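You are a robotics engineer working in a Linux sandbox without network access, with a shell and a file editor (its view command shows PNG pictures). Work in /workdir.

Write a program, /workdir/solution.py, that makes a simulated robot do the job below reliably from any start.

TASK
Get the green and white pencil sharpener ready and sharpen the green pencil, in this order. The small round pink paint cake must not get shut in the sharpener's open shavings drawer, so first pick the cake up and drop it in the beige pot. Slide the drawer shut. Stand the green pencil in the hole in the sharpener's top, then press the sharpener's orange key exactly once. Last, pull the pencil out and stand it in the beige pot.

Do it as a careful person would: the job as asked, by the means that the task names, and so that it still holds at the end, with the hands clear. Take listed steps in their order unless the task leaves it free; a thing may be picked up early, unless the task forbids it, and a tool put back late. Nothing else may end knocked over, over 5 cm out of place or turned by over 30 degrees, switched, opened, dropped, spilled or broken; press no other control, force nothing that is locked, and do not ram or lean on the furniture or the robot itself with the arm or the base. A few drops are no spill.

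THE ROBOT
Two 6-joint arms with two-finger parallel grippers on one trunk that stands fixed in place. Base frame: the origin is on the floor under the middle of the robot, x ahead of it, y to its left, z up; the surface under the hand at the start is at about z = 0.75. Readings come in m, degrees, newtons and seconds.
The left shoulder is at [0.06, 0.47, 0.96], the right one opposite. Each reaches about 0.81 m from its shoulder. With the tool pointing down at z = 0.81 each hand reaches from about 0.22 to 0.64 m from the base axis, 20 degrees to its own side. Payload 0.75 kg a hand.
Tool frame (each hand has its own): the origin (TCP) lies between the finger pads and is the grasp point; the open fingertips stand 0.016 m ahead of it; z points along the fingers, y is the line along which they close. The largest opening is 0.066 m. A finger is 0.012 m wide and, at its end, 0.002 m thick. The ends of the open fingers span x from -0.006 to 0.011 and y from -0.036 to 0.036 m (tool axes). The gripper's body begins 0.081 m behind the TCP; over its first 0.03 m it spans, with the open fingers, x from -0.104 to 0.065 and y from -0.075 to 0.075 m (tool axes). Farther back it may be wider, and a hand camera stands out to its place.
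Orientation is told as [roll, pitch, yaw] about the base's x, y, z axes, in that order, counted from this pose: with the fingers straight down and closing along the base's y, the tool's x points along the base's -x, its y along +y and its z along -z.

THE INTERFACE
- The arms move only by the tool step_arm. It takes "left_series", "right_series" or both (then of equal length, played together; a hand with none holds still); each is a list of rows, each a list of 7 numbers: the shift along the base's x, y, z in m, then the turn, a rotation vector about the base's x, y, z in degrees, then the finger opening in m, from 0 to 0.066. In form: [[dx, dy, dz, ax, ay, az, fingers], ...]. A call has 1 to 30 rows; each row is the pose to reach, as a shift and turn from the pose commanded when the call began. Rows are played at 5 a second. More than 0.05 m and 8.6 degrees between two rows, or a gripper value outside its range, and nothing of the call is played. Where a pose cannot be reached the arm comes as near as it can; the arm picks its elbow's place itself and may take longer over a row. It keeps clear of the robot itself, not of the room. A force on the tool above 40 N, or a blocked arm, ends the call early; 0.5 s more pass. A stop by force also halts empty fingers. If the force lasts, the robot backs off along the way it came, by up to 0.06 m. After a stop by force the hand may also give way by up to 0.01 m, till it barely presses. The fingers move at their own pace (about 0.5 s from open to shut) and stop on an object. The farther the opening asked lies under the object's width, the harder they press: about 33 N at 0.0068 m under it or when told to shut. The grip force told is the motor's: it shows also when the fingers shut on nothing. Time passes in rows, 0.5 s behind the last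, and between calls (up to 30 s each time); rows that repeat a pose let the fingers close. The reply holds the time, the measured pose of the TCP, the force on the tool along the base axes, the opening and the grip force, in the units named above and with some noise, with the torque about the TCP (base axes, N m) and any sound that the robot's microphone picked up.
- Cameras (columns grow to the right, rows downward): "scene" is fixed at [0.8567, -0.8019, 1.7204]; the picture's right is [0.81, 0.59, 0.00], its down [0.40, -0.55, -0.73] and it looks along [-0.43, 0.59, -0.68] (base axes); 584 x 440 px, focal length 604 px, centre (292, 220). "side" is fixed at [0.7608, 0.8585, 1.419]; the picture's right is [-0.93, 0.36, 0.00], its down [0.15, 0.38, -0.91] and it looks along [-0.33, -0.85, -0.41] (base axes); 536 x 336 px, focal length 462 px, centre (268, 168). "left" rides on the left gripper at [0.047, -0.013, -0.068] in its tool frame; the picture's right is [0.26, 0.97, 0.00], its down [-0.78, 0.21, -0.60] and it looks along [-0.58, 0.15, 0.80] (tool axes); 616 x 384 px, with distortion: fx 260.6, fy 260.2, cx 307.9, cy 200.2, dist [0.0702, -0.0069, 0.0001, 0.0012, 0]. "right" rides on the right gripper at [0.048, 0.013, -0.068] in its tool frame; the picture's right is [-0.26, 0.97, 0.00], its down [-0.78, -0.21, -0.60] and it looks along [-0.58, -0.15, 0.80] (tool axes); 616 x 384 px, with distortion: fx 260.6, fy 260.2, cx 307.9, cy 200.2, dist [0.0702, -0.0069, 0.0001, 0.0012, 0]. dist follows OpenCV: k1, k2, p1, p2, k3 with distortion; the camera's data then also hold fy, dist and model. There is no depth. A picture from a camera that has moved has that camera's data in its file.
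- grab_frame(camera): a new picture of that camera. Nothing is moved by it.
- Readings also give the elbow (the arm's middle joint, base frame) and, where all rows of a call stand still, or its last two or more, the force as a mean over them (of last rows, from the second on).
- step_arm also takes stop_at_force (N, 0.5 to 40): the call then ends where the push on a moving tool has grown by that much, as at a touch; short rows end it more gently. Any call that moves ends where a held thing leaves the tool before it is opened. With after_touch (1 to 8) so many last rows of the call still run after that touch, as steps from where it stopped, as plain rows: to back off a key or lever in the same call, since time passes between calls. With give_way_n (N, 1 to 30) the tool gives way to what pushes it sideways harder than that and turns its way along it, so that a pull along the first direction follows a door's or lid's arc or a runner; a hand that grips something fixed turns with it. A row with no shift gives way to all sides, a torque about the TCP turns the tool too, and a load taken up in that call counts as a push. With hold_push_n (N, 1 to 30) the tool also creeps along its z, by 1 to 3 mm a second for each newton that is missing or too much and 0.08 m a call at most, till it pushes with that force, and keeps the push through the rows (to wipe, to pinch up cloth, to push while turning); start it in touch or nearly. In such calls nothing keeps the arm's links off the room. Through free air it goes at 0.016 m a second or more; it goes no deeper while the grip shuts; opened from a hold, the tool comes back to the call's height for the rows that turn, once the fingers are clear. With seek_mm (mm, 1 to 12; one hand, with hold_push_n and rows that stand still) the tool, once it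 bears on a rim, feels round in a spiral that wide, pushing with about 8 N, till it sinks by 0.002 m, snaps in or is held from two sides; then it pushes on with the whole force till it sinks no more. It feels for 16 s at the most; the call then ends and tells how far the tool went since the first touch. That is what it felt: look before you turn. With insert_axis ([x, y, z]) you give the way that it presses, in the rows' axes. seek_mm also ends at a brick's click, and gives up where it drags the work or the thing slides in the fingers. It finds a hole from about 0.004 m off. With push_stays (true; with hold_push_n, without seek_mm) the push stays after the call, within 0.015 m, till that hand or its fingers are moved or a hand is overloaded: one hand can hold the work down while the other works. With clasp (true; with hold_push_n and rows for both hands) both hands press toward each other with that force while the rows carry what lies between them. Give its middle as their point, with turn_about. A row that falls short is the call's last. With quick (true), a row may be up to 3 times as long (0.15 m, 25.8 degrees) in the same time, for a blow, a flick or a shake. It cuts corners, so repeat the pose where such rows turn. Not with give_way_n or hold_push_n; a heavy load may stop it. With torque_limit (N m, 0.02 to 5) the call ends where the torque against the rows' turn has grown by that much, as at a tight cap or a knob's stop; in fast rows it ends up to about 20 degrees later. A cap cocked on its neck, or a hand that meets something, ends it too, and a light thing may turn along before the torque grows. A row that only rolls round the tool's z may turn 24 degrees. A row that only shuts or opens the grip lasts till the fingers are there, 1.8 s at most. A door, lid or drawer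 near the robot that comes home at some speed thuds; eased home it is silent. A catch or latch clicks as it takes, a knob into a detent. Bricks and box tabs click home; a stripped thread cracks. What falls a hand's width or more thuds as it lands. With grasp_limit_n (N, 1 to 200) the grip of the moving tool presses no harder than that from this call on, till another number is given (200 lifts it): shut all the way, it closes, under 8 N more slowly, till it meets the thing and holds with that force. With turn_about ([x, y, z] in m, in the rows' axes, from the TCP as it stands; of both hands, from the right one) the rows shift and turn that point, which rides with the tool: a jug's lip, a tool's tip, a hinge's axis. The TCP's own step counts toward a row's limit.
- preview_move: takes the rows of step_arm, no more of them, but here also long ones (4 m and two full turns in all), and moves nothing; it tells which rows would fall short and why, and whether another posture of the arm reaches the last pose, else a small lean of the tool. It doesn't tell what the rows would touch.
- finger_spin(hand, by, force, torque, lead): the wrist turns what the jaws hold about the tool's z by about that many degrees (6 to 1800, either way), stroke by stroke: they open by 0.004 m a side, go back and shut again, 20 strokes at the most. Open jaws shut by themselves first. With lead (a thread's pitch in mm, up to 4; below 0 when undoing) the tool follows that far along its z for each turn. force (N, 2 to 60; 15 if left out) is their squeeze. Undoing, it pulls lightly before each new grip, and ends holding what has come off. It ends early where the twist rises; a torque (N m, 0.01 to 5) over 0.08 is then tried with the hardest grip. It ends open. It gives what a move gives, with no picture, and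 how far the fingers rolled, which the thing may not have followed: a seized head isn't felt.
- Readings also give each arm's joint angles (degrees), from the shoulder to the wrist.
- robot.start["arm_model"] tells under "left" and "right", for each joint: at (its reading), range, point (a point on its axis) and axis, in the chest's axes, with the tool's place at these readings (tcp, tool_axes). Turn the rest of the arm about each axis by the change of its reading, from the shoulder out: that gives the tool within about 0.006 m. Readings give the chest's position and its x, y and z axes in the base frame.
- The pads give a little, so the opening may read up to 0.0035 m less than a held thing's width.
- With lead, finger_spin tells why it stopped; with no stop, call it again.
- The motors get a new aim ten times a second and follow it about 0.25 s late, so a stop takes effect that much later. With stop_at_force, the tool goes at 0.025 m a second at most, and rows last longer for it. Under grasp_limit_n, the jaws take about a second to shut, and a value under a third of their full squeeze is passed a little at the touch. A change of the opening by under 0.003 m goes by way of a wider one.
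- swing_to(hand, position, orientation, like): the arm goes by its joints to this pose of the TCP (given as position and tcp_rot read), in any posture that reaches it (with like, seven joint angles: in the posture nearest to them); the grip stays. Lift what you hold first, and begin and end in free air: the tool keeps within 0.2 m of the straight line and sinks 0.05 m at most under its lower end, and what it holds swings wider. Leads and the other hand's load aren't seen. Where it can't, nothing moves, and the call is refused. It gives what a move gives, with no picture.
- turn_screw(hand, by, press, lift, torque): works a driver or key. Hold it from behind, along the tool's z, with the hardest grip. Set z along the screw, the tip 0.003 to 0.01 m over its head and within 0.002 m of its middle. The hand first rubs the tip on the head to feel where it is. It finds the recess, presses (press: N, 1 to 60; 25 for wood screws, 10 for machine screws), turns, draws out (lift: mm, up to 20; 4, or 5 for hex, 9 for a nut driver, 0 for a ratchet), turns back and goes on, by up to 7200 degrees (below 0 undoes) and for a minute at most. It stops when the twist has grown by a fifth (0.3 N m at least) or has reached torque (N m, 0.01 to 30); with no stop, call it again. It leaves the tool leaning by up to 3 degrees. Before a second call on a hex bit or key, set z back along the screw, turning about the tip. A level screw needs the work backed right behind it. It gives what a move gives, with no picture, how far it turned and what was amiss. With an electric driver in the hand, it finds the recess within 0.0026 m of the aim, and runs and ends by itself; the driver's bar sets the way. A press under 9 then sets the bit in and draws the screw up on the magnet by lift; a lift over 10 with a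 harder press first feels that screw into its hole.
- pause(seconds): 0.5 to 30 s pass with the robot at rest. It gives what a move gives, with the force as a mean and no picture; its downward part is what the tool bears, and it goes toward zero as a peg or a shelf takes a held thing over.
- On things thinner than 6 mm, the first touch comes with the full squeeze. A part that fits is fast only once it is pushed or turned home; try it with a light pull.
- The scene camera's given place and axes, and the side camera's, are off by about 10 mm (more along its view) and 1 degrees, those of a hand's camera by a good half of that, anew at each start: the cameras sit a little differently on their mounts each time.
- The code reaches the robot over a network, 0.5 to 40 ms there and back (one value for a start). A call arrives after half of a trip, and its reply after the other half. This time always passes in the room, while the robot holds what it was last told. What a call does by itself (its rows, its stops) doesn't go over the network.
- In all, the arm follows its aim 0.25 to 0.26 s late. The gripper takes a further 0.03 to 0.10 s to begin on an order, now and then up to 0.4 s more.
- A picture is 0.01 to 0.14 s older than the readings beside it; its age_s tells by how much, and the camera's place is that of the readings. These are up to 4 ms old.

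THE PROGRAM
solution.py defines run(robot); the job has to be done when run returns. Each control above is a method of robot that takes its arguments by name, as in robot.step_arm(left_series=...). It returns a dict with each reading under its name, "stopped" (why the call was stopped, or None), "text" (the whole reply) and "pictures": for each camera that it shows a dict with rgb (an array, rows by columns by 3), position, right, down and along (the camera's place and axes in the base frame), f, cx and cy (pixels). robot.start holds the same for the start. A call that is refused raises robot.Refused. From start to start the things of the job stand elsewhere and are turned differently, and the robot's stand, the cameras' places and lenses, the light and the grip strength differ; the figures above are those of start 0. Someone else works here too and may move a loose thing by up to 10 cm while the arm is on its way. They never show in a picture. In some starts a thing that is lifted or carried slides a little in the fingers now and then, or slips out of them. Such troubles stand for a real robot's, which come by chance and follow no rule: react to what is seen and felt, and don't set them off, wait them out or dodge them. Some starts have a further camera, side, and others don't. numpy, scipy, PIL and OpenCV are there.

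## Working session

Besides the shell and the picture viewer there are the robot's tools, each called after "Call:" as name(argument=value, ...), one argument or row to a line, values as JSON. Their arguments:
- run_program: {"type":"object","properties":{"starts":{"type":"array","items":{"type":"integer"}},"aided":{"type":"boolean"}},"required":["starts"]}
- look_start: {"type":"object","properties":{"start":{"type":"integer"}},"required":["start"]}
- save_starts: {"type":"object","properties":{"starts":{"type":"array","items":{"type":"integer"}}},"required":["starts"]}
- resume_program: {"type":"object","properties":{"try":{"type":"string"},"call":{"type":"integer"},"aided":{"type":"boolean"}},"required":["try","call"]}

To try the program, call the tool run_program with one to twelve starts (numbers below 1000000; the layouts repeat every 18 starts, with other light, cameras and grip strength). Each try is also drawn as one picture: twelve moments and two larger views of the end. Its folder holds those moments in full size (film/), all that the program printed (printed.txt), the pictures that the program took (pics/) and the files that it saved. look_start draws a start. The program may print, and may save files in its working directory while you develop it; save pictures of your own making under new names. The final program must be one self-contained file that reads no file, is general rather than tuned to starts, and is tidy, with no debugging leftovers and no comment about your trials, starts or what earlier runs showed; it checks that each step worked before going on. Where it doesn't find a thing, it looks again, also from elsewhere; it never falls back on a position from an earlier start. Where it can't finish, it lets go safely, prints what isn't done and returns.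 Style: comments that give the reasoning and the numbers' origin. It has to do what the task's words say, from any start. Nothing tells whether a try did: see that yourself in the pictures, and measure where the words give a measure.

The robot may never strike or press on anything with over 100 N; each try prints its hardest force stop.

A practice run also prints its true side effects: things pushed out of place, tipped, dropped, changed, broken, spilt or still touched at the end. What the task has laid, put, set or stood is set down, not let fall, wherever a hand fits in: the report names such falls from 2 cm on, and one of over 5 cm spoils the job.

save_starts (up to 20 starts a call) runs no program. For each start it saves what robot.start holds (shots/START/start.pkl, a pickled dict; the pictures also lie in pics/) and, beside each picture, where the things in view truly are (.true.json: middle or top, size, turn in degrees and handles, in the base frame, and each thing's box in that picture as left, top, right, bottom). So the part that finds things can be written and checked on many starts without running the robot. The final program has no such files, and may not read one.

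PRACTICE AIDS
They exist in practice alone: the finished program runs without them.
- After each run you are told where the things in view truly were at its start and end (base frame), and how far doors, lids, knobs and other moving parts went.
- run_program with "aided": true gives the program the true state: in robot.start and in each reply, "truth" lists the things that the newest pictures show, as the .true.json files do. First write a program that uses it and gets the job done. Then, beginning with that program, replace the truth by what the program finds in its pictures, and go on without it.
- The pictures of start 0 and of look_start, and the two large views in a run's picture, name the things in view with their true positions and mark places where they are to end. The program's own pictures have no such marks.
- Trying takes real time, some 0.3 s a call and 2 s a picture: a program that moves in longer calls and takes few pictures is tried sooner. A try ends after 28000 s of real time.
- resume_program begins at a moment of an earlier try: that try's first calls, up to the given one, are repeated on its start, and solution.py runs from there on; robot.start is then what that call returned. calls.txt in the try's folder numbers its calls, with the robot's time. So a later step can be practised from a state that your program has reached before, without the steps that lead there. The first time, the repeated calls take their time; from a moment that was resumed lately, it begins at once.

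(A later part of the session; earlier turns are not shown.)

```bash
cd /workdir && cat src/e_* src/f_*
```

```text
# ----------------------------------------------------------------------------
# Finding the things. Their sizes are measured on the things themselves.
# ----------------------------------------------------------------------------
TABLE = 0.75
WORK_LOW, WORK_HIGH = np.array([0.14, -0.52, TABLE]), np.array([0.80, 0.28, 1.15])   # what the hands can reach

CAKE_RADIUS, CAKE_HEIGHT, PAINT_RADIUS = 0.021, 0.012, 0.018      # the paint lies in a white pan
POT_RADIUS, POT_INNER, POT_RIM, POT_FLOOR = 0.040, 0.036, 0.850, 0.756
PENCIL_LENGTH, PENCIL_RADIUS, PENCIL_CONE = 0.170, 0.0035, 0.0175  # green but for the bare wood cone
SHARPENER_TOP, TOP_RADIUS, HOLE_BOTTOM, HOLE_RADIUS = 0.866, 0.038, 0.823, 0.0055
KEY_OFFSET, KEY_TOP, KEY_TRAVEL = 0.028, 0.872, 0.003             # the key is on the drawer's side of the hole
TAB_END, TAB_LENGTH, TAB_TOP = 0.066, 0.012, 0.783                # the shut drawer's white tab, from the hole

Pencil = namedtuple("Pencil", "tip along")      # `along` points from the tip to the blunt end
Sharpener = namedtuple("Sharpener", "hole front drawer")    # `drawer`: how far it stands out along `front`


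def in_workspace(points):
    return ((points > WORK_LOW) & (points < WORK_HIGH)).all(-1)


def channels(view):
    return np.moveaxis(view.rgb.astype(np.float32), -1, 0)


def nearest_to_rays(origins, rays):
    across = np.eye(3) - rays[:, :, None] * rays[:, None, :]
    return np.linalg.solve(across.sum(0) + 1e-9 * np.eye(3), (across @ origins[..., None]).sum(0))[:, 0]


# -- the cake ------------------------------------------------------------------
def pinkness(view):
    red, green, blue = channels(view)
    return (np.minimum(red, blue) - green) / (red + 20.0)     # paint 0.3 to 0.4; the red ink pad is under 0.15


def whiteness(view):
    red, _, blue = channels(view)
    blue, red = blue / np.percentile(blue, 99.5), red / np.percentile(red, 99.5)    # takes out the colour cast
    return blue * (blue > 0.78 * red)       # the weave has 0.5 to 0.7 of blue to one of red


def round_spots(view, image, least):
    """The ray and the solid angle of each whole, elliptic patch in which the image exceeds `least`."""
    spots = []
    for outline in cv2.findContours((image > least).astype(np.uint8), cv2.RETR_EXTERNAL, cv2.CHAIN_APPROX_NONE)[0]:
        if len(outline) < 16 or outline.min() == 0 or (outline.max(0) + 1 >= image.shape[::-1]).any():
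            continue
        rays = view.rays(outline[:, 0])
        ray = unit(rays.mean(0))
        flat = (rays / (rays @ ray)[:, None] @ shortest_turn(UP, ray))[:, :2].astype(np.float32) * view.f
        middle, size, _ = cv2.fitEllipse(flat)
        if abs(cv2.contourArea(flat) / (np.pi / 4.0 * size[0] * size[1] + 1e-9) - 1.0) < 0.06:
            # The outline runs through the middle of the outermost pixels.
            spots.append((shortest_turn(UP, ray) @ unit([*middle, view.f]),
                          np.pi / 4.0 * (size[0] + 0.7) * (size[1] + 0.7) / view.f ** 2))
    return spots


def find_cake(views, height=None):
    """The middle of the cake's top: from two pictures or more, or from one if its height is known.

    A cake that has fallen on its face shows its white pan instead of the paint.
    """
    for colour, least, radius in ((pinkness, 0.17, PAINT_RADIUS), (whiteness, 0.75, CAKE_RADIUS)):
        spots = [(view.pos, *spot) for view in views for spot in round_spots(view, colour(view), least)]
        if not spots:
            continue
        origins, rays, angles = (np.array(column) for column in zip(*spots))
        if height is None:
            guesses = [nearest_to_rays(origins[[a, b]], rays[[a, b]]) for a in range(len(spots)) for b in range(a)
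                       if norm(origins[a] - origins[b]) > 0.05]
        else:
            guesses = origins + rays * ((height - origins[:, 2:]) / np.minimum(rays[:, 2:], -0.02))
        best = np.zeros(len(spots), bool)
        for top in guesses:
            distance = np.linalg.norm(top - origins, axis=1)
            size = np.sqrt(angles * distance ** 2 / (np.pi * np.abs(rays[:, 2]) + 1e-9)) / radius
            agree = (np.linalg.norm(np.cross(top - origins, rays), axis=1) < 0.003) & (np.abs(size - 1.0) < 0.2)
            if in_workspace(top) and top[2] < POT_RIM and agree.sum() > best.sum():
                best, found = agree, top
        if height is not None and best.any():
            return found
        if best.sum() >= 2:
            return nearest_to_rays(origins[best], rays[best])
    return None


# -- the pot and the sharpener: circles at known heights -------------------------
def rings(flat, radius, count=24):
    """For each pixel, the values at `count` places on a circle round it."""
    pad = int(radius) + 1
    wide = np.pad(flat, pad, constant_values=np.nan)
    corners = pad + np.round([radius * level(angle)[:2] for angle in np.arange(count) * 360.0 / count]).astype(int)
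    return np.array([wide[i:i + flat.shape[0], j:j + flat.shape[1]] for i, j in corners])


def brighter(flat, step, bright, dark, contrast=0.08):
    """The share of a circle on which the ring of one radius is brighter than the other, less the opposite."""
    first, second = rings(flat, bright / step), rings(flat, dark / step)
    return np.nan_to_num(np.clip((first - second) / (contrast * (first + 0.05)), -1.0, 1.0)).mean(0)


def best_place(views, z, score, step, near=None, within=0.006):
    """The place at height z where score(flat picture, step) is best over all pictures, and that sum."""
    low, high = (WORK_LOW - 0.04, WORK_HIGH + 0.04) if near is None else (near - within - 0.045, near + within + 0.045)
    grid = plane_grid((low[0], high[0]), (low[1], high[1]), z, step)
    total = np.zeros(grid.shape[:2], np.float32)
    for view in views:
        blue = channels(view)[2]        # the weave is orange, so pale things stand out best in blue
        flat = view.sample(grid, blue / np.percentile(blue, 99.5), outside=np.nan)
        seen = np.isfinite(flat)
        if seen.any() and view.pos[2] > z + 0.04:       # seen edge-on, the plane shows nothing
            part = find_objects(seen.astype(np.uint8))[0]
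            total[part] += np.maximum(score(flat[part], step), 0.0)
    if near is not None:
        total *= np.abs(grid - near).max(-1) <= within
    return grid[np.unravel_index(total.argmax(), total.shape)], total.max()


def rim_score(flat, step, contrast=0.3):
    """The pot's rim is paler than the wall inside it and than most of what is outside it."""
    radius = (POT_RADIUS + POT_INNER) / 2.0
    return np.minimum(brighter(flat, step, radius, radius - 0.005, contrast),
                      brighter(flat, step, radius, radius + 0.005, contrast) + 0.3)


def likeliest_pot(views, least):
    """The place most like the pot's mouth in the pictures that score over `least` there, and by how much."""
    def mouth(flat, step):
        wall = rings(flat, (POT_INNER - 0.005) / step)
        rough = np.nan_to_num(np.abs(wall - np.roll(wall, 1, 0))).mean(0) / (np.nan_to_num(wall).mean(0) + 0.05)
        # The whole rim scores 1 and the weave by chance up to 0.8, but its roughness is 0.4 and the wall's 0.15.
        return rim_score(flat, step, 0.08) - np.maximum(rough - 0.2, 0.0) - least

    return best_place(views, POT_RIM, mouth, 0.0015)


def find_pot(views):
    """The middle of the pot's rim, if a picture shows nearly all of it."""
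    place, score = likeliest_pot(views, 0.65)
    return best_place(views, POT_RIM, rim_score, 0.0007, place)[0] if score > 0.12 else None


def pot_is_at(view, pot):
    """Whether the pot's pale outline is where it was. This holds up from low angles, where the rim is lost."""
    away = pot - view.pos
    edge = np.degrees(np.arccos(max(-POT_RADIUS / (norm(away[:2]) + 1e-6), -1.0)))
    # The outline as (angle, height): the far side of the rim, the two flanks and the near side of the foot.
    outline = [(angle, 1.0) for angle in np.linspace(-edge, edge, 14)]
    if edge < 180.0:
        outline += product((-edge, edge), np.linspace(-0.7, 0.7, 5))
        outline += [(angle, -1.0) for angle in np.linspace(edge, 360.0 - edge, 8)[1:-1]]
    shifts = plane_grid((-0.024, 0.025), (-0.024, 0.025), 0.0, 0.0015).reshape(-1, 3)
    blue = channels(view)[2]
    smooth = cv2.morphologyEx(blue, cv2.MORPH_OPEN, np.ones((5, 5))) / np.percentile(blue, 99.5)   # weave goes dark
    half = (POT_RIM - TABLE - 0.004) / 2.0      # its foot is rounded

    def shell(more):
        points = [(POT_RADIUS + more) * level(heading(away) + angle) + (height * (half + more) - half) * UP
                  for angle, height in outline]
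        return view.sample(pot + shifts[:, None] + points, smooth, np.nan)

    score = np.nan_to_num(np.clip((shell(-0.002) - shell(0.002)) / 0.2, -1.0, 1.0)).mean(1)
    return score.max() > 0.6 and norm(shifts[score > score.max() - 0.03].mean(0)) < 0.005


def find_cake_in_pot(view, pot):
    """Where the cake is in the pot, from a picture taken down into it."""
    top = POT_FLOOR + CAKE_HEIGHT
    floor = plane_grid((pot[0] - POT_INNER, pot[0] + POT_INNER), (pot[1] - POT_INNER, pot[1] + POT_INNER), top, 0.001)
    radius = np.linalg.norm((floor - pot)[..., :2], axis=-1)
    red, green, _ = channels(view)
    # In the pot's shade the paint is dark red and scores 0.6 here; the beige walls stay under 0.3.
    paint = (view.sample(floor, (red - green) / (red + 10.0)) > 0.42) & (radius < POT_INNER)
    # On its face or its edge the cake shows little paint, but still an outline: the bare floor's
    # brightness changes by under 5 % a millimetre.
    shade = np.log(view.sample(floor, cv2.GaussianBlur(red, (0, 0), 0.7)) + 10.0)
    outline = (np.hypot(*np.gradient(shade)) > 0.07) & (radius < POT_INNER - 0.01)
    for part in (paint, outline):
        if part.sum() > 150 and pot_is_at(view, pot):
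            return floor[part].mean(0)
    return None


def find_hole(views, near=None):
    """The middle of the sharpener's top: a grey spot with nothing but white for 2 cm round it."""
    def spot(flat, step):
        white = np.minimum(*((rings(flat, radius / step) > 0.7).mean(0) for radius in (0.010, 0.018)))
        grey = brighter(flat, step, HOLE_RADIUS + 0.002, HOLE_RADIUS - 0.002)
        return grey * np.clip((white - 0.6) / 0.2, 0.0, 1.0) - 0.4

    # The lit side of the hole is as white as the top, so the top's edge tells the middle better.
    def edge(flat, step):
        return np.maximum(brighter(flat, step, TOP_RADIUS - 0.001, TOP_RADIUS + 0.001, 0.5), 0.0) ** 2

    place, score = best_place(views, SHARPENER_TOP, spot, 0.0015, near, 0.012)
    return best_place(views, SHARPENER_TOP, edge, 0.0004, place)[0] if score > 0.25 else None


def find_key(views, hole):
    """The horizontal direction from the hole to the orange key, which is the way the drawer opens."""
    angles = np.arange(0.0, 360.0, 1.0)
    ways = np.array([level(angle) for angle in angles])
    points = at_height(hole, KEY_TOP - 0.003) + ways[:, None] * (KEY_OFFSET + np.linspace(-0.004, 0.004, 5))[:, None]
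    total = np.zeros(len(angles))
    for view in views:
        red, _, blue = channels(view)
        orange = view.sample(points, np.clip((red - blue) / (red + 1.0) - 0.1, 0.0, 0.2) * (red > 0.6 * red.max()))
        if np.median(view.sample(points, whiteness(view))) > 0.7:
            total += orange.mean(1)
    total = uniform_filter(total, 28, mode="wrap")      # the key spans 28 degrees
    return ways[total.argmax()] if total.max() > 0.05 else None


def find_drawer(views, hole, front):
    """How far the drawer stands out, and the direction `front` made more exact; by its white tab."""
    out = np.arange(0.04, 0.14, 0.0005)
    side = np.arange(-0.03, 0.0301, 0.0005)
    grid = at_height(hole, TAB_TOP) + out[:, None, None] * front + side[:, None] * np.cross(UP, front)
    total = np.zeros(grid.shape[:2])
    length, half = int(TAB_LENGTH / 0.0005), 26     # the tab is 0.026 m wide
    for view in views:
        white = np.clip(view.sample(grid, whiteness(view)), 0.3, 0.8) - 0.3
        tab = np.roll(uniform_filter(white, (length - 4, 2 * half - 4)), length // 2, 0)
        before = np.roll(uniform_filter(white, (8, 2 * half - 4)), -6, 0)
        beside = np.roll(uniform_filter(white, (length - 4, 8)), length // 2, 0)
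        beside = np.maximum(np.roll(beside, half + 6, 1), np.roll(beside, -half - 6, 1))
        total += np.maximum(2.0 * tab - before - beside, 0.0) ** 2 * view.shows(grid, 3)
    total *= ((out > TAB_END - 0.008) & (out < TAB_END + 0.062))[:, None] & (np.abs(side) < 0.012)
    i, j = np.unravel_index(total.argmax(), total.shape)
    if total[i, j] < 0.25:
        return None
    return out[i] - TAB_END, unit(at_height(grid[i, j] - hole, 0.0))


def find_sharpener(views, near=None):
    hole = find_hole(views, near)
    front = None if hole is None else find_key(views, hole)
    drawer = None if front is None else find_drawer(views, hole, front)
    return drawer and Sharpener(hole, drawer[1], drawer[0])


# -- the pencil ------------------------------------------------------------------
GREEN = 0.22        # greenness of the pencil is 0.3 to 0.6, that of the teal sharpener under 0.2


def is_lying(pencil):
    return abs(pencil.along[2]) < 0.35


def greenness(view):
    red, green, blue = channels(view)
    return np.maximum(green - np.maximum(red, blue), 0.0) / (green + 20.0)


def green_points(views, images):
    """Points in space that are green in two pictures or more, with the number of pictures."""
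    masks = [(image > GREEN).astype(np.uint8) for image in images]
    points, votes = [], []
    for view, mask in zip(views, masks):
        inside = cv2.distanceTransform(mask, cv2.DIST_L2, 3)
        ridge = np.argwhere((inside > 0) & (inside >= cv2.dilate(inside, np.ones((3, 3)))))[:, ::-1]
        if len(ridge) == 0:
            continue
        rays = view.rays(ridge[::len(ridge) // 40 + 1])
        tries = view.pos + rays[:, None] * np.arange(1.5, 0.05, -0.002)[:, None]     # of equals, the lowest wins
        within, count = in_workspace(tries), np.zeros(tries.shape[:2])
        if not within.any():
            continue
        for other, other_mask in zip(views, masks):
            if norm(other.pos - view.pos) > 0.04:
                count += other.sample(tries, other_mask) * within
        points += list(tries[np.arange(len(rays)), count.argmax(1)][count.max(1) > 0])
        votes += list(count.max(1)[count.max(1) > 0])
    return np.array(points), np.array(votes)


def fit_green_line(views, images, middle, along, scatter):
    """Moves a line onto the middle of the green stripe in all pictures; None if they do not fix it."""
    stations, offsets = np.arange(-0.1, 0.1, 0.005), np.linspace(-0.01, 0.01, 41)
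    origins, rays, normals = [], [], []
    for view, image in zip(views, images):
        normal = unit(np.cross(along, middle - view.pos))
        grid = middle + stations[:, None, None] * along + offsets[:, None] * normal
        green = view.sample(grid, image)
        weight = np.clip(green - 0.3 * GREEN, 0.0, 0.7 * GREEN)
        width = weight.sum(1) / (0.7 * GREEN) * (offsets[1] - offsets[0])
        whole = view.shows(grid).all(1) & (green.max(1) > GREEN) & (width > 0.004) & (width < 0.011)
        if whole.sum() >= 4:
            centres = (grid * weight[..., None]).sum(1)[whole] / weight.sum(1)[whole, None]
            origins += [view.pos] * len(centres)
            rays += list(centres - view.pos)
            normals.append(normal)
    if len(normals) < 2 or np.abs(np.array(normals) @ np.array(normals).T).min() > np.cos(np.radians(15.0)):
        return None
    across = shortest_turn(UP, along)[:, :2]

    def misses(x):
        normal = np.cross(rays, along + across @ x[2:])
        distance = ((np.array(origins) - middle - across @ x[:2]) * normal).sum(1) / np.linalg.norm(normal, axis=1)
        return distance / scatter

    x = least_squares(misses, np.zeros(4), loss="cauchy", x_scale=[0.001, 0.001, 0.01, 0.01]).x
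    return middle + across @ x[:2], unit(along + across @ x[2:])


def find_green_stick(views):
    """The two ends of as much of the pencil's green as can be seen, wherever it is."""
    images = [greenness(view) for view in views]
    points, votes = green_points(views, images)
    if len(points) < 10:
        return None
    random, best = np.random.default_rng(0), np.zeros(len(points), bool)
    for a, b in random.choice(points, (300, 2), p=votes / votes.sum()):
        if norm(a - b) > 0.03:
            near = np.linalg.norm(np.cross(points - a, unit(b - a)), axis=1) < 0.005
            near &= np.linalg.norm(points - a, axis=1) < PENCIL_LENGTH
            best = near if votes[near].sum() > votes[best].sum() else best
    if best.sum() < 8:
        return None
    line = points[best].mean(0), np.linalg.svd(points[best] - points[best].mean(0), full_matrices=False)[2][0]
    for scatter in (0.004, 0.0015, 0.0006, 0.0004):     # ever stricter with stripes that do not fit
        line = line and fit_green_line(views, images, *line, scatter)
    if line is None:
        return None
    axis = line[0] + np.arange(-0.17, 0.17, 0.001)[:, None] * line[1]
    # A picture taken along the pencil smears its ends, so it does not count here.
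    green = [view.sample(axis[None], image)[0] * (20.0 < angle_between(line[0] - view.pos, line[1]) < 160.0)
             for view, image in zip(views, images)]
    # Fingers may hide up to 4 cm of it.
    runs = label(binary_closing(binary_opening(np.max(green, 0) > GREEN, np.ones(3)), np.ones(41)))[0]
    if not runs.any():
        return None
    ends = axis[runs == np.bincount(runs)[1:].argmax() + 1][[0, -1]]
    return ends if 0.05 < norm(ends[1] - ends[0]) < PENCIL_LENGTH else None


def cone_score(views, end, outward):
    """How much paler it is just beyond this end of the green than to either side, summed over pictures."""
    total = 0.0
    for view in views:
        beside = unit(np.cross(outward, end - view.pos))
        grid = end + np.linspace(0.002, 0.008, 7)[:, None, None] * outward + np.arange(-9, 10)[:, None] * 0.001 * beside
        if view.shows(grid).all() and view.sample(np.array([[end - 0.004 * outward]]), greenness(view))[0, 0] > GREEN:
            blue = np.log(view.sample(grid, channels(view)[2]) + 20.0)
            total += blue[:, 8:11].mean() - np.percentile(np.c_[blue[:, :5], blue[:, -5:]], 70)
    return total


def find_pencil(views):
    """The pencil, lying with its cone in sight or standing in something."""
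    ends = find_green_stick(views)
    if ends is None:
        return None
    ends = ends[np.argsort(ends[:, 2])]
    along = unit(ends[1] - ends[0])
    # The cone scores about 0.4 a picture, the weave -0.1.
    lower, upper = cone_score(views, ends[0], -along), cone_score(views, ends[1], along)
    if along[2] > 0.6:
        return Pencil(ends[1] - along * PENCIL_LENGTH, along)
    if norm(ends[1] - ends[0]) < 0.1 or max(lower, upper) < 0.5 or abs(lower - upper) < 1.0:
        return None
    end, along = (ends[0], along) if lower > upper else (ends[1], -along)
    return Pencil(end - along * PENCIL_CONE, along)


def pencil_is_at(view, pencil, grip):
    """Whether a close picture shows the pencil still lying on its line, and green round the grip point."""
    green = greenness(view)
    pixels = np.argwhere(green > 1.3 * GREEN)[::5, ::-1]
    round_grip = view.sample((grip + np.linspace(-0.015, 0.015, 13)[:, None] * pencil.along)[None], green)
    if len(pixels) == 0 or (round_grip > 0.4 * GREEN).mean() < 0.5:     # a lamp's glare may pale it
        return False
    # For each green ray: how far it misses the pencil's line, and where along the pencil.
    rays, offset = view.rays(pixels), view.pos - pencil.tip
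    normal = np.cross(rays, pencil.along)
    miss = np.abs(normal @ offset) / np.linalg.norm(normal, axis=1)
    station = (np.cross(rays, offset) * normal).sum(1) / (normal ** 2).sum(1)
    on_pencil = miss < (0.0055 if is_lying(pencil) else 0.008)      # standing, it has play in the hole
    on_pencil &= (station > PENCIL_CONE - 0.008) & (station < PENCIL_LENGTH + 0.008)
    return on_pencil.sum() > 0.93 * (miss < 0.02).sum()


# ----------------------------------------------------------------------------
# What the arms have to keep clear of
# ----------------------------------------------------------------------------
SLAB_AHEAD, SLAB_TOP = 0.125, 0.84      # the plate that carries the arms ends this far ahead of the shoulders
CLUTTER_LOW, CLUTTER_SHAPE, VOXEL = np.array([0.25, -0.7, TABLE + 0.01]), (60, 100, 15), 0.01


def rectangle_distance(x, y, x_range, half_width):
    """Signed distance in the plane from a rectangle that is symmetric in y."""
    dx, dy = np.maximum(x_range[0] - x, x - x_range[1]), np.abs(y) - half_width
    return np.hypot(np.maximum(dx, 0.0), np.maximum(dy, 0.0)) + np.minimum(np.maximum(dx, dy), 0.0)


class Room:
    """The things of the job as exact shapes, and all else as far as the pictures outline it."""

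    def __init__(self):
        self.slab = 0.06 + SLAB_AHEAD
        self.cake = self.pot = self.sharpener = self.pencil = None
        self.voxels = CLUTTER_LOW + VOXEL * np.moveaxis(np.indices(CLUTTER_SHAPE), 0, -1)
        self.empty = np.zeros(CLUTTER_SHAPE, bool)
        self.table_end = -np.inf
        self.to_clutter = None

    def _uprights(self, points):
        """For each upright shape: its name, the points' distances from its outline, and its top."""
        def round_distance(centre):
            return np.linalg.norm((points - centre)[..., :2], axis=-1)

        yield "slab", points[..., 0] - self.slab, SLAB_TOP
        if self.cake is not None:
            yield "cake", round_distance(self.cake) - CAKE_RADIUS, self.cake[2]
        if self.pot is not None:
            yield "pot", np.abs(round_distance(self.pot) - POT_RADIUS + 0.002) - 0.002, POT_RIM
        if self.sharpener is not None:
            hole, front, drawer = self.sharpener
            x, y = (points - hole) @ front, (points - hole) @ np.cross(UP, front)
            yield "body", rectangle_distance(x, y, (-0.05, 0.05), 0.042), 0.825
            yield "top", round_distance(hole) - TOP_RADIUS, SHARPENER_TOP
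            yield "key", round_distance(hole + KEY_OFFSET * front) - 0.007, KEY_TOP
            yield "drawer", np.abs(rectangle_distance(x, y, (0.0, 0.053 + drawer), 0.034)) - 0.001, 0.793
            yield "tab", rectangle_distance(x - drawer, y, (TAB_END - TAB_LENGTH, TAB_END), 0.014), TAB_TOP

    def gap(self, centres, radii, skip=()):
        """The least room that a set of balls has, leaving out the things named in `skip`."""
        z = centres[..., 2]
        distance = z - TABLE
        distance[..., :TIP_BALLS] += 0.02
        for name, beside, top in self._uprights(centres):
            if name not in skip:
                distance = np.minimum(distance, np.hypot(np.maximum(beside, 0.0), np.maximum(z - top, 0.0)))
        if self.pencil is not None and "pencil" not in skip:
            tip, along = self.pencil
            nearest = tip + np.clip((centres - tip) @ along, 0.0, PENCIL_LENGTH)[..., None] * along
            distance = np.minimum(distance, np.linalg.norm(centres - nearest, axis=-1) - PENCIL_RADIUS)
        return (distance - radii).min(-1)

    def carve(self, weave, view):
        """Space through which a picture shows bare weave is empty."""
        self.empty |= weave.shows_bare(view, self.voxels)
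        columns = np.nonzero(view.bare.any(0))[0] + MAP_FIRST[1] + weave.origin[1]
        self.table_end = max(self.table_end, columns.max() * WEAVE_PITCH[1] - 0.02)
        self.to_clutter = None

    def clutter(self, centres, radii):
        """How deep, in voxels, a set of balls reaches into space that was not seen to be empty."""
        if self.to_clutter is None:
            doubtful = ~self.empty & (self.voxels[..., 1] < self.table_end)
            for name, beside, _ in self._uprights(self.voxels[:, :, :1]):
                doubtful &= beside > (POT_INNER if name in ("pot", "drawer") else 0.015)
            doubtful = binary_opening(doubtful, np.ones((2, 2, 1)))
            # Things stand on the table, and jut out over their feet by 2 cm at most.
            doubtful = np.pad(doubtful & binary_dilation(doubtful[:, :, :1], np.ones((5, 5, 1))), 6)
            self.to_clutter = distance_transform_edt(~doubtful) * VOXEL + (not doubtful.any())
        index = np.round((centres - CLUTTER_LOW) / VOXEL).astype(int) + 6
        index = np.clip(index, 0, np.array(self.to_clutter.shape) - 1)
        return np.maximum(radii + VOXEL - self.to_clutter[tuple(np.moveaxis(index, -1, 0))], 0.0).sum(-1) / VOXEL
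```

```bash
cd /workdir && cat src/g_*
```

```text
# ----------------------------------------------------------------------------
# Choosing poses and routes
# ----------------------------------------------------------------------------
MIRROR = {"right": np.ones(6), "left": np.array([-1, 1, 1, -1, 1, -1])}
PARKED = np.array([12.0, -21.0, 104.0, 0.0, 97.0, 12.0])     # the right hand high up beside the work
BACK_OFF = 0.045        # the last stretch to a thing is straight, and begins this far from it
CAKE_OPENING, PENCIL_OPENING = 0.058, 0.022     # 8 mm of play to each side
BENT_WRIST = 15.0       # degrees of wrist pitch from which on the two rolls are well told apart
NO_WAY_ON = 20.0        # cost of a grasp that only serves to lay the thing down where it is handier

Choice = namedtuple("Choice", "cost arm pos axes")


def cheapest(choices):
    best = min(choices, key=lambda choice: choice.cost, default=None)
    return best if best is not None and np.isfinite(best.cost) else None


def best_of(arm, pos, axes, cost):
    k = int(np.argmin(cost))
    return Choice(cost[k], arm, pos[k], axes[k])


def yaws_and_tilts(tilts, rolls=(0.0,)):
    """Tool axes for all headings with these tilts and rolls, and the tilt of each."""
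    options = [(yaw, tilt, roll) for yaw in range(-180, 180, 10) for tilt in tilts for roll in rolls]
    return (np.array([tool_axes(yaw, tilt) @ rot_z(roll) for yaw, tilt, roll in options]),
            np.array(options)[:, 1])


def tip_corner(axes, width, way, higher=0.0):
    """In the tool frame, the corner of the fingers that leads when they go this way, at their ends or `higher`."""
    lead = np.clip((way @ axes) / 0.05, -1.0, 1.0)      # an edge square to the way leads with its middle
    size = np.array([TIP_HALF_WIDTH, width / 2.0 + 0.002]) + FLARE * higher
    return lead * np.r_[size, 0.0] + [0.0, 0.0, TIP_AHEAD - higher]


def down_to(pos, axes, width, floor):
    """These poses raised or lowered till the fingertips are at the height `floor`."""
    pos = pos.copy()
    pos[..., 2] = floor - (axes[..., 2, :] * tip_corner(axes, width, -UP)).sum(-1)
    return pos


def wrist_stops(start, goal):
    """Postures from start to goal such that, while the wrist is nearly straight, no other joint moves.

    Rows are poses, and there a pose does not tell the arm how to share a roll between forearm and hand.
    """
    side = np.sign(goal[4])
    if side * start[4] > BENT_WRIST - 5.0 or start[4] == goal[4]:
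        return [goal]
    share = start[4] / (start[4] - goal[4]) if side * start[4] < -BENT_WRIST else 0.0
    middle = start + share * (goal - start)
    pitches = (-side * BENT_WRIST if share else start[4], side * BENT_WRIST)
    return [np.r_[middle[:4], pitch, middle[5]] for pitch in pitches] + [goal]


def poses_holding(held, target, spins):
    """The tool's poses that put a pencil `held` in the tool frame at `target`, spun about itself."""
    def frame(along, side):
        side = unit(side - along * (side @ along))
        return np.column_stack([along, side, np.cross(along, side)])

    level_side = np.cross(UP + [1e-4, 0.0, 0.0], target.along)
    axes = frame(target.along, level_side) @ turning(spins, 1, 2) @ frame(held.along, np.array([0.0, 1.0, 0.0])).T
    return target.tip - axes @ held.tip, axes


def pull_out(pencil):
    """The move that takes a standing pencil out of the hole or the pot."""
    lowest = min(pencil.tip[2], pencil.tip[2] + PENCIL_LENGTH * pencil.along[2])
    return pencil.along / pencil.along[2] * max(KEY_TOP + 0.012 - lowest, 0.02)


class Planner:
    """Rates many poses at once by the room that they leave to joint limits and to things."""

    def __init__(self, arms, room):
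        self.arms, self.room = arms, room

    def rate(self, arm, axes, *stops, skip=(), loaded=False):
        """The cost of going straight through stops (positions, opening); infinite if it cannot be done."""
        postures = np.array([arm.kin.inverse(pos, axes) for pos, _ in stops])
        # With a straight wrist the forearm would have to spin; so would it between two unlike postures.
        room = np.minimum(arm.room(postures), np.abs(postures[..., 4]) - BENT_WRIST + 2.0).min(0)
        able = (room > 2.0) & (np.ptp(postures, axis=0).max(-1) < 40.0)
        cost = np.where(able, 2.0 * np.maximum(1.0 - room / 12.0, 0.0) ** 2, np.inf)
        cost += np.abs(postures[0] - arm.q).sum(-1) / 1000.0       # of equals, the nearest
        # The straighter the elbow, the larger the force that the joints' friction feigns, up to a false stop.
        cost += (np.maximum(40.0 - postures[..., 2].min(0) + arm.kin.crank, 0.0) / 9.0) ** 2
        for q, (_, opening) in zip(postures, stops) if able.any() else ():
            balls = arm.balls(q[able], opening, loaded)
            gap = self.room.gap(*balls, skip)
            cost[able] += np.where(gap > 0.0, 3.0 * np.maximum(1.0 - gap / 0.01, 0.0) ** 2, np.inf)
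            cost[able] += 0.15 * self.room.clutter(*balls)
        return cost

    def route(self, arm, goal):
        """A path to this posture, or None; at both ends the arm swings up and outward as far as needed."""
        swings = [np.array([-out, -up, 0.0, 0.0, 0.0, 0.0]) * MIRROR[arm.side]
                  for out, up in ((0, 0), (0, 8), (0, 16), (0, 28), (18, 6), (35, 14))]
        paths = []
        for first, between, last in product(swings, ([], [PARKED * MIRROR[arm.side]]), swings):
            stops = [arm.q]
            for waypoint in (arm.q + first, *between, goal + last, goal):
                stops += wrist_stops(stops[-1], waypoint)
            legs = [arm.joint_path(a, b) for a, b in zip(stops, stops[1:]) if (a != b).any()]
            paths.append(np.vstack([arm.q, *legs]))
        best, lowest = None, np.inf
        for path in sorted(paths, key=len):
            if 0.1 * len(path) > lowest:
                break
            balls = arm.balls(path, arm.width)
            gap = np.minimum(self.room.gap(*balls), arm.gap_to_other(*balls) - 0.005)
            if gap.min() < min(gap[0], gap[-1], 0.005) - 0.002 or arm.room(path).min() < min(arm.room(arm.q), 0.0):
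                continue
            cost = (0.1 + (np.maximum(0.03 - gap, 0.0) / 0.01) ** 2 + 0.3 * self.room.clutter(*balls)).sum()
            # Somebody may have moved the pot since the last look, so long ways go over its height.
            low = (balls[0][1:, :, 2] - balls[1]).min(1) < POT_RIM + 0.01
            cost += 30.0 * np.linalg.norm(np.diff(balls[0][:, 0, :2], axis=0), axis=1)[low].sum()
            if len(arm.load):       # what slips out beyond the table's edge is lost
                cost += 10.0 * np.maximum(balls[0][:, 0, 1] - self.room.table_end, 0.0).sum()
            if cost < lowest:
                best, lowest = path, cost
        return best

    # -- places to look from ---------------------------------------------------
    def viewpoints(self, arm, target, elevations, unlike, along):
        """A few unlike poses from which the camera sees the target past the other arm.

        They are on another side than the eyes `unlike`, and see a target that is a stick `along` from its side.
        """
        camera, camera_axes = arm.camera_in_tool
        sight = unit([-0.3, 0.0, 1.0])      # in the tool frame: just clear of the fingertips
        options = np.array([(azimuth, elevation, spin, distance) for azimuth in range(0, 360, 15)
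                            for elevation in elevations for spin in range(0, 360, 45) for distance in (0.22, 0.3)])
        axes = (turning(options[:, 0], 0, 1) @ turning(90.0 + options[:, 1], 2, 0) @ turning(options[:, 2], 0, 1)
                @ shortest_turn(sight, UP))
        rays = axes @ sight
        eyes = target - rays * options[:, 3:]
        pos = eyes - axes @ camera
        # Better are poses that are near and that show much of the weave.
        cost = self.rate(arm, axes, (pos - 0.015 * UP, OPEN)) + 3.0 * options[:, 3] + (axes @ camera_axes)[:, 2, 2]
        postures = arm.kin.inverse(pos, axes)
        axis = UP if along is None else along
        beside = np.cross(rays, axis)
        size = np.linalg.norm(beside, axis=1) + 1e-6
        cost += 6.0 * np.maximum(0.7 - size, 0.0) * (along is not None)
        for eye in unlike:
            apart = np.linalg.norm(np.cross(beside, unit(np.cross(target - eye, axis))), axis=1) / size
            cost += 3.0 * np.maximum(0.8 - apart, 0.0)
        able = np.isfinite(cost)
        if able.any():
            gap = arm.gap_to_other(*arm.balls(postures[able], OPEN))
            centres, radii = arm.other.balls(arm.other.q, arm.other.width, loaded=False)
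            between = np.linspace(target, eyes[able], 12, axis=1)[:, :, None]
            free = (np.linalg.norm(between - centres, axis=-1) - radii).min((1, 2))
            cost[able] += np.where(gap > 0.025, 100.0 * np.maximum(0.025 - free, 0.0), np.inf)
            cost[able] += 25.0 * np.maximum(0.09 - gap, 0.0)
        choices = []
        while len(choices) < 4 and np.isfinite(cost).any():
            choices.append(best_of(arm, pos, axes, cost))
            cost[np.abs(postures - postures[cost.argmin()]).max(1) < 30.0] = np.inf
        return choices

    # -- the cake ----------------------------------------------------------------
    def cake_grasp(self):
        """The grasp that is best for taking the cake and for bringing it to the pot."""
        top = self.room.cake
        choices = []
        for arm, tilt in product(self.arms.values(), np.arange(-30.0, 46.0, 7.5)):
            axes = yaws_and_tilts([tilt])[0]
            back = -axes[:, :, 2]
            pos = down_to(top + 0.012 * back, axes, 2.0 * CAKE_RADIUS, top[2] - CAKE_HEIGHT + 0.002)
            cost = self.rate(arm, axes, (pos + BACK_OFF * back, OPEN), (pos + 0.02 * back, CAKE_OPENING),
                             (pos, CAKE_OPENING), skip=["cake"])
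            if np.isfinite(cost).any():
                onward = min(self.cake_release(arm, np.array([0.0, 0.0, 0.012]), axes[0]).cost, NO_WAY_ON)
                choices.append(best_of(arm, pos, axes, cost + (tilt / 35.0) ** 2 + onward))
        return cheapest(choices)

    def cake_release(self, arm, held, flat):
        """As low in the pot's mouth as the fingers fit, and with the cake level so that it lands flat.

        `held` is the cake's middle in the tool frame; it is level when the tool has the axes `flat`.
        """
        axes, tilt = yaws_and_tilts(np.arange(-30.0, 76.0, 15.0))
        aslant = np.degrees(np.arccos(np.clip(axes[:, 2] @ flat[2], -1.0, 1.0)))
        choices = []
        for height in (-0.01, 0.0, 0.01, 0.025):
            pos = self.room.pot + height * UP - axes @ held
            cost = self.rate(arm, axes, (pos + BACK_OFF * UP, 0.052), (pos, 0.052), skip=["cake"])
            choices.append(best_of(arm, pos, axes, cost + (tilt / 70.0) ** 2 + (aslant / 35.0) ** 2 + 60.0 * height))
        return min(choices, key=lambda choice: choice.cost)

    # -- the pencil --------------------------------------------------------------
    def pencil_put(self, arm, held, places):
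        """The best way to bring the held pencil to one of the places (pencil, way in, cost)."""
        spins = np.arange(0.0, 360.0, 7.5)
        pos, axes = (np.concatenate(part) for part in zip(*(poses_holding(held, place[0], spins) for place in places)))
        way_in, extra = (np.repeat([place[k] for place in places], len(spins), axis=0) for k in (1, 2))
        cost = extra + self.rate(arm, axes, (pos - way_in, 0.01), (pos, PENCIL_OPENING),
                                 (pos - BACK_OFF * axes[:, :, 2], PENCIL_OPENING), skip=["pencil"])
        return best_of(arm, pos, axes, cost), places[int(np.argmin(cost)) // len(spins)]

    def pencil_grasp(self, places):
        """The grasp that is best for taking the pencil and for bringing it to one of the places."""
        pencil = self.room.pencil
        lying = is_lying(pencil)
        spins = np.add.outer([0.0, 180.0], np.arange(-21.0, 22.0, 7.0)).ravel() if lying else np.arange(0.0, 360.0, 7.5)
        options = []
        for arm, reach, pitch, flip in product(self.arms.values(), (0.1, 0.115, 0.13, 0.145),
                                               np.arange(-40.0, 61.0, 10.0), (1.0, -1.0)):
            # The grip is `reach` from the tip; with a pitch above zero the fingers point toward the tip.
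            along = -np.array([flip * np.cos(np.radians(pitch)), 0.0, np.sin(np.radians(pitch))])
            held = Pencil(np.array([0.0, 0.0, 0.013 if lying else 0.006]) - reach * along, along)
            pos, axes = poses_holding(held, pencil, spins)
            back = -axes[:, :, 2]
            cost = (pitch / 45.0) ** 2 + ((reach - 0.12) / 0.03) ** 2
            if lying:
                # Aimed 2 mm too low, the soft arm rests its fingertips on the table, below the pencil's middle.
                floor = (pencil.tip + reach * pencil.along)[2] - PENCIL_RADIUS - 0.002
                pos = down_to(pos, axes, 2.0 * PENCIL_RADIUS, floor)
                # Leaning sideways lifts one fingertip over the pencil's middle.
                cost = cost + (axes[:, 2, 1] / 0.17) ** 2 + np.where(back[:, 2] > 0.65, 0.0, np.inf)
            out = pos + (0.02 * back if lying else pull_out(pencil))
            cost = cost + self.rate(arm, axes, (pos + BACK_OFF * back, OPEN), (pos, PENCIL_OPENING),
                                    (out, PENCIL_OPENING), skip=["pencil"])
            options.append((best_of(arm, pos, axes, cost), held))
        best = None
        for grasp, held in sorted(options, key=lambda option: option[0].cost):
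            if grasp.cost >= (np.inf if best is None else best.cost):
                break
            total = grasp._replace(cost=grasp.cost + min(self.pencil_put(grasp.arm, held, places)[0].cost, NO_WAY_ON))
            best = cheapest([total] if best is None else [best, total])
        return best

    def lay_down(self, arm, flat):
        """A free place in both hands' reach for the load, which lies flat when the tool has the axes `flat`."""
        spots = plane_grid((0.33, 0.46), (-0.15, 0.06), TABLE, 0.04).reshape(-1, 3)
        axes = np.repeat(turning(np.arange(0.0, 360.0, 15.0), 0, 1) @ flat, len(spots), axis=0)
        middle = np.tile(spots, (24, 1))
        pos = down_to(middle - axes @ arm.load[:, :3].mean(0), axes, arm.width, TABLE + 0.002)
        # Things that roll are best left far from the table's edge.
        cost = 20.0 * np.maximum(middle[:, 1] - self.room.table_end + 0.12, 0.0)
        cost += self.rate(arm, axes, (pos + BACK_OFF * UP, OPEN), (pos + 0.025 * UP, OPEN), loaded=True)
        return cheapest([best_of(arm, pos, axes, cost + self.rate(arm, axes, (pos, arm.width + 0.016)))])

    # -- pushing with the shut fingers ---------------------------------------------
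    def poke(self, start, end, skip, higher=0.0):
        """The pose with the fingers' leading corner at `start`, from which it can go on to `end`."""
        way = unit(end - start)
        axes, tilt = yaws_and_tilts(np.arange(0.0, 56.0, 5.0), rolls=(0.0, 90.0, -90.0))
        pos = start - (axes @ tip_corner(axes, 0.0, way, higher)[..., None])[..., 0]
        # Fingers that point across the push would meet the thing with their flanks, not their tips.
        aslant = np.maximum(0.3 - axes[:, :, 2] @ way, 0.0) * 20.0
        return cheapest(best_of(arm, pos, axes, aslant + (tilt / 30.0) ** 2 + self.rate(
            arm, axes, (pos + 0.04 * UP - 0.02 * axes[:, :, 2], OPEN), (pos, 0.0), (pos + end - start, 0.0), skip=skip))
            for arm in self.arms.values())
```

```bash
cd /workdir && sed -n 1,260p src/h_*
```

```text
# ----------------------------------------------------------------------------
# The job
# ----------------------------------------------------------------------------
# Postures, 0.25 m and more over the table, whose pictures cover it and turn each joint enough to calibrate it.
LOOKOUTS = {"right": [(48, 0, 86, 0, 94, 48), (53, 0, 100, 5, 78, -45), (40, 11, 88, -3, 72, -125),
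                      (50, 22, 74, 15, 68, 100), (30, -11, 112, -3, 66, 100), (44, 22, 66, -20, 80, 22)],
            "left": [(-62, 24, 60, 0, 92, -35), (-62, 19, 78, -12, 73, 50), (-52, 24, 70, -10, 72, 115),
                     (-54, 29, 67, 12, 62, -75), (-38, 22, 64, -7, 78, 16)]}
SEARCH_SPOTS = [np.array([x, y, TABLE + 0.04]) for x in (0.42, 0.58, 0.27) for y in (-0.1, 0.08, -0.3)]
CAKE_WIDTHS, PENCIL_WIDTHS = (0.034, 0.046), (0.0025, 0.0105)   # as read: the pads give by up to 3.5 mm
MOVED = 0.006           # a thing seen farther than this from its known place has been moved
ON_LINE = np.array([0.001, 0.001, 0.003])       # the pencil's tip has to be right sideways more than in height
SHARPENING = 5.0        # seconds that the sharpener is left to work
TRIES = 4               # of a step, each from a fresh survey
ROUNDS = 7              # of looking and correcting, before a thing is put in its place

# Where the pencil is to stand: a function that lists its places there, one that corrects them from pictures,
# how exactly the tip has to be over a place, the stages of the way in, and how far short of its end it may stay.
Goal = namedtuple("Goal", "places update tolerance shares deep_enough")


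class Job:
    def __init__(self, robot):
        self.robot = robot
        self.arms = {side: Arm(robot, side) for side in ("right", "left")}
        self.arms["right"].other, self.arms["left"].other = self.arms["left"], self.arms["right"]
        self.weave, self.room = Weave(), Room()
        self.plan = Planner(self.arms, self.room)
        self.scene = None           # the fixed camera's first located picture
        self.surveyed = False
        self.missed_at = None       # where a last look before touching a thing did not find it
        self.flat = None            # tool axes at which the present load lies flat
        self.cake_in_pot = None     # once it has been seen there: its place from the pot's middle
        self.drawer_pushed = self.drawer_caught = self.key_pressed = False

    # -- looking -----------------------------------------------------------------
    def look(self, arm=None):
        """A picture from this hand, or from the fixed camera, with its true pose."""
        camera = arm.side if arm else "scene"
        view = View(self.robot.grab_frame(camera=camera)["pictures"][camera])
        if arm:
            arm.place(view)
            # Four pictures calibrate an arm to within a few millimetres.
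            if self.weave.locate(view, doubt=5 if len(arm.shots) < 4 else 0):
                arm.calibrate(view)
                self.room.slab = SLAB_AHEAD + max(each.kin.shoulder[0] for each in self.arms.values())
        elif self.scene:
            view.pos, view.axes = self.scene.pos, self.scene.axes
            self.weave.locate(view, doubt=0)
            view.pos, view.axes = self.scene.pos, self.scene.axes
        elif self.weave.locate(view, doubt=5):
            self.scene = view
        if view.located:
            self.room.carve(self.weave, view)
        return view

    def look_at(self, target, elevations=(45, 60, 75), unlike=(), along=None):
        """A picture of the target from an empty hand, from another side than the views `unlike`."""
        free = [arm for arm in self.arms.values() if not len(arm.load)]
        eyes = [view.pos for view in unlike]
        for _ in range(2):
            choices = [choice for arm in free for choice in self.plan.viewpoints(arm, target, elevations, eyes, along)]
            for _, arm, pos, axes in sorted(choices, key=lambda choice: choice.cost):
                arm.grip(OPEN)
                path = self.plan.route(arm, arm.kin.inverse(pos, axes))
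                if path is not None:
                    arm.follow(path)
                    return self.look(arm)
            for arm in free:        # one hand may be in the other's way
                self.park(arm)
        raise Setback("no place to look from")

    def watch(self, finder, target, least=0, elevations=(45, 60, 75), along=None):
        """What the finder finds in the fixed camera's picture and `least` or more from near the target."""
        views, scene = [], None
        while True:
            if len(views) >= least:
                scene = scene or self.look()
                found = finder(views + [scene] * bool(self.scene))
                if found is not None or len(views) == least + 2:
                    return found
            unlike = views + [self.scene] * (bool(self.scene) and least < 2)
            views.append(self.look_at(target, elevations, unlike, along))

    def survey(self):
        """Finds all things anew, from the lookouts and then from elsewhere till nothing is missing."""
        room = self.room
        self.clear_hands()
        room.empty[:] = False
        views = [self.look()]
        for side, arm in self.arms.items():
            for posture in LOOKOUTS[side]:
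                self.travel(arm, posture)
                views.append(self.look(arm))
            self.park(arm)
        if min(len(arm.shots) for arm in self.arms.values()) < 4:
            raise Setback("the table's weave was not made out")
        views = [view for view in views if view.located]
        finders = {"pot": find_pot, "sharpener": find_sharpener, "pencil": find_pencil}
        if self.cake_in_pot is None:
            finders["cake"] = self.find_cake_anywhere
        room.cake = None
        for looks, spot in enumerate(SEARCH_SPOTS + [None]):
            for name in list(finders):
                found = finders[name](views)
                if found is not None:
                    setattr(room, name, found)
                    del finders[name]
            if not finders:
                self.surveyed = True
                return
            if spot is None:
                raise Setback("not found: " + ", ".join(finders))
            if "pot" in finders and looks < 2:      # parts of its rim tell where to look for the whole
                spot = likeliest_pot(views, 0.35)[0]
            views.append(self.look_at(spot, (60, 75)))

    def find_cake_anywhere(self, views):
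        cake = find_cake(views)
        if cake is None and self.room.pot is not None:
            cake = find_cake_in_pot(self.look_at(self.room.pot, (90,)), self.room.pot)
        return cake

    # -- moving ------------------------------------------------------------------
    def travel(self, arm, posture):
        path = self.plan.route(arm, np.asarray(posture, float))
        if path is None:
            raise Setback("no free route for the %s arm" % arm.side)
        arm.follow(path)

    def park(self, arm):
        goal = PARKED * MIRROR[arm.side]
        if np.abs(arm.q - goal).max() > 10.0:
            self.travel(arm, goal)

    def make_room(self, arm, pos, axes):
        """Parks the other arm if it would be in the way of this pose."""
        if arm.gap_to_other(*arm.balls(arm.solve(pos, axes), arm.width)) < 0.03:
            self.park(arm.other)

    def approach(self, choice, offset):
        """Clears the way and brings the chosen hand to `offset` from the chosen pose."""
        if choice is None or not np.isfinite(choice.cost):
            raise Setback("no hand gets there")
        self.park(choice.arm.other)
        self.travel(choice.arm, choice.arm.kin.inverse(choice.pos + offset, choice.axes))

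    def insist(self, is_there, place):
        """Gives up if a last look misses a thing, unless a survey has already proved such a look wrong."""
        if not is_there and (self.missed_at is None or norm(place - self.missed_at) > MOVED):
            self.missed_at = place
            raise Setback("a thing is no longer where it was")
        self.missed_at = None

    def take(self, place, grasp, opening, widths, is_there):
        """Closes the hand on a thing, after a last look at it from just in front."""
        if grasp is None:
            raise Setback("no grasp is in reach")
        _, arm, pos, axes = grasp
        back = -axes[:, 2]
        arm.grip(OPEN)
        self.approach(grasp, BACK_OFF * back)
        self.insist(is_there(self.look(arm)), place)
        arm.grip(opening)
        arm.move_line(pos + 0.012 * back, axes, step=0.01)
        arm.settle(pos + 0.012 * back, axes)
        arm.move_line(pos, axes, step=0.004, learn=False)
        # A finger that rests on the table holds a leaning hand up; nearly shut, the hand gets lower.
        for width in (widths[1] + 0.002, 0.0):
            arm.settle(pos, axes, tries=2, learn=False)
            arm.grip(width)
        self.check_grip(arm, widths)
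        return arm

    @staticmethod
    def check_grip(arm, widths):
        if not widths[0] < arm.width < widths[1]:
            raise Setback("the fingers do not hold it")

    def let_go(self, arm, opening, way_out):
        arm.grip(opening)
        arm.load = arm.load[:0]
        self.make_room(arm, arm.pose[0] + way_out, arm.pose[1])
        arm.move_line(arm.pose[0] + way_out, step=0.012, learn=False)

    def lay_down(self, arm):
        """Lays what the hand holds on the table, after lifting it out of whatever it may be in."""
        pos, axes = arm.pose
        load = pos + arm.load[:, :3] @ axes.T
        lowest = load[load[:, 2].argmin()]
        within = min(norm((lowest - mouth)[:2]) for mouth in (self.room.pot, self.room.sharpener.hole)) < 0.05
        lift = (KEY_TOP + 0.015 if within else TABLE + 0.03) - lowest[2]
        if lift > 0.0:
            arm.move_line(pos + lift * UP, step=0.008, learn=False)
        place = self.plan.lay_down(arm, self.flat)
        self.approach(place, BACK_OFF * UP)
        arm.move_line(place.pos, place.axes, step=0.008, learn=False)
        self.let_go(arm, min(arm.width + 0.016, OPEN), BACK_OFF * UP)

    def clear_hands(self):
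        """Gets both hands up and empty, whatever they were doing."""
        for arm in self.arms.values():
            arm.grip(arm.opening)
            if arm.width < PENCIL_WIDTHS[0]:
                arm.load = arm.load[:0]
            if not len(arm.load) and self.room.gap(*arm.balls(arm.q, arm.width)) < 0.02:
                self.let_go(arm, min(max(arm.opening, arm.width + 0.016), OPEN), -BACK_OFF * arm.pose[1][:, 2])
        for arm in sorted(self.arms.values(), key=lambda arm: len(arm.load)):
            if len(arm.load):
                self.lay_down(arm)
            self.park(arm)
            arm.grip(OPEN)
            arm.anchor()

    # -- step 1: the cake --------------------------------------------------------
    def drop_cake(self):
        room = self.room
        if norm((room.cake - room.pot)[:2]) > POT_INNER:
            def is_there(view):
                seen = find_cake([view], room.cake[2])
                return seen is not None and norm(seen - room.cake) < 0.004

            arm = self.take(room.cake, self.plan.cake_grasp(), CAKE_OPENING, CAKE_WIDTHS, is_there)
            pos, self.flat = arm.pose
            held = (room.cake - CAKE_HEIGHT / 2.0 * UP - pos) @ self.flat
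            arm.load, room.cake = np.array([[*held, CAKE_RADIUS]]), None
            arm.move_line(pos - BACK_OFF * self.flat[:, 2], step=0.012)
            for _ in range(ROUNDS):
                release = self.plan.cake_release(arm, held, self.flat)
                self.approach(release, BACK_OFF * UP)
                before = room.pot
                if not self.watch(lambda views: self.update_pot(views) or None, before):
                    raise Setback("the pot is out of sight")
                if norm(room.pot - before) < MOVED:
                    break
            else:
                raise Setback("the pot does not stay in one place")
            arm.move_line(release.pos + 0.025 * UP, release.axes, step=0.01)
            arm.settle(release.pos + 0.025 * UP, release.axes, tolerance=0.002)
            arm.move_line(release.pos, release.axes, step=0.008)
            self.check_grip(arm, CAKE_WIDTHS)
            self.let_go(arm, 0.052, BACK_OFF * UP)
        cake = find_cake_in_pot(self.look_at(room.pot, (90,)), room.pot)
        if cake is None:
            raise Setback("the cake is not to be seen in the pot")
        room.cake, self.cake_in_pot = None, cake - room.pot

    # -- step 2: the drawer ------------------------------------------------------
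    def get_set(self, poke):
        """Brings the shut fingers to the start of a push, after a last look at the sharpener."""
        if poke is None:
            raise Setback("no hand gets there")
        _, arm, pos, axes = poke
        arm.grip(OPEN)
        self.approach(poke, 0.04 * UP - 0.02 * axes[:, 2])
        hole = self.room.sharpener.hole
        self.insist(find_hole([self.look(arm), self.look()], hole) is not None, hole)
        arm.grip(0.0)
```

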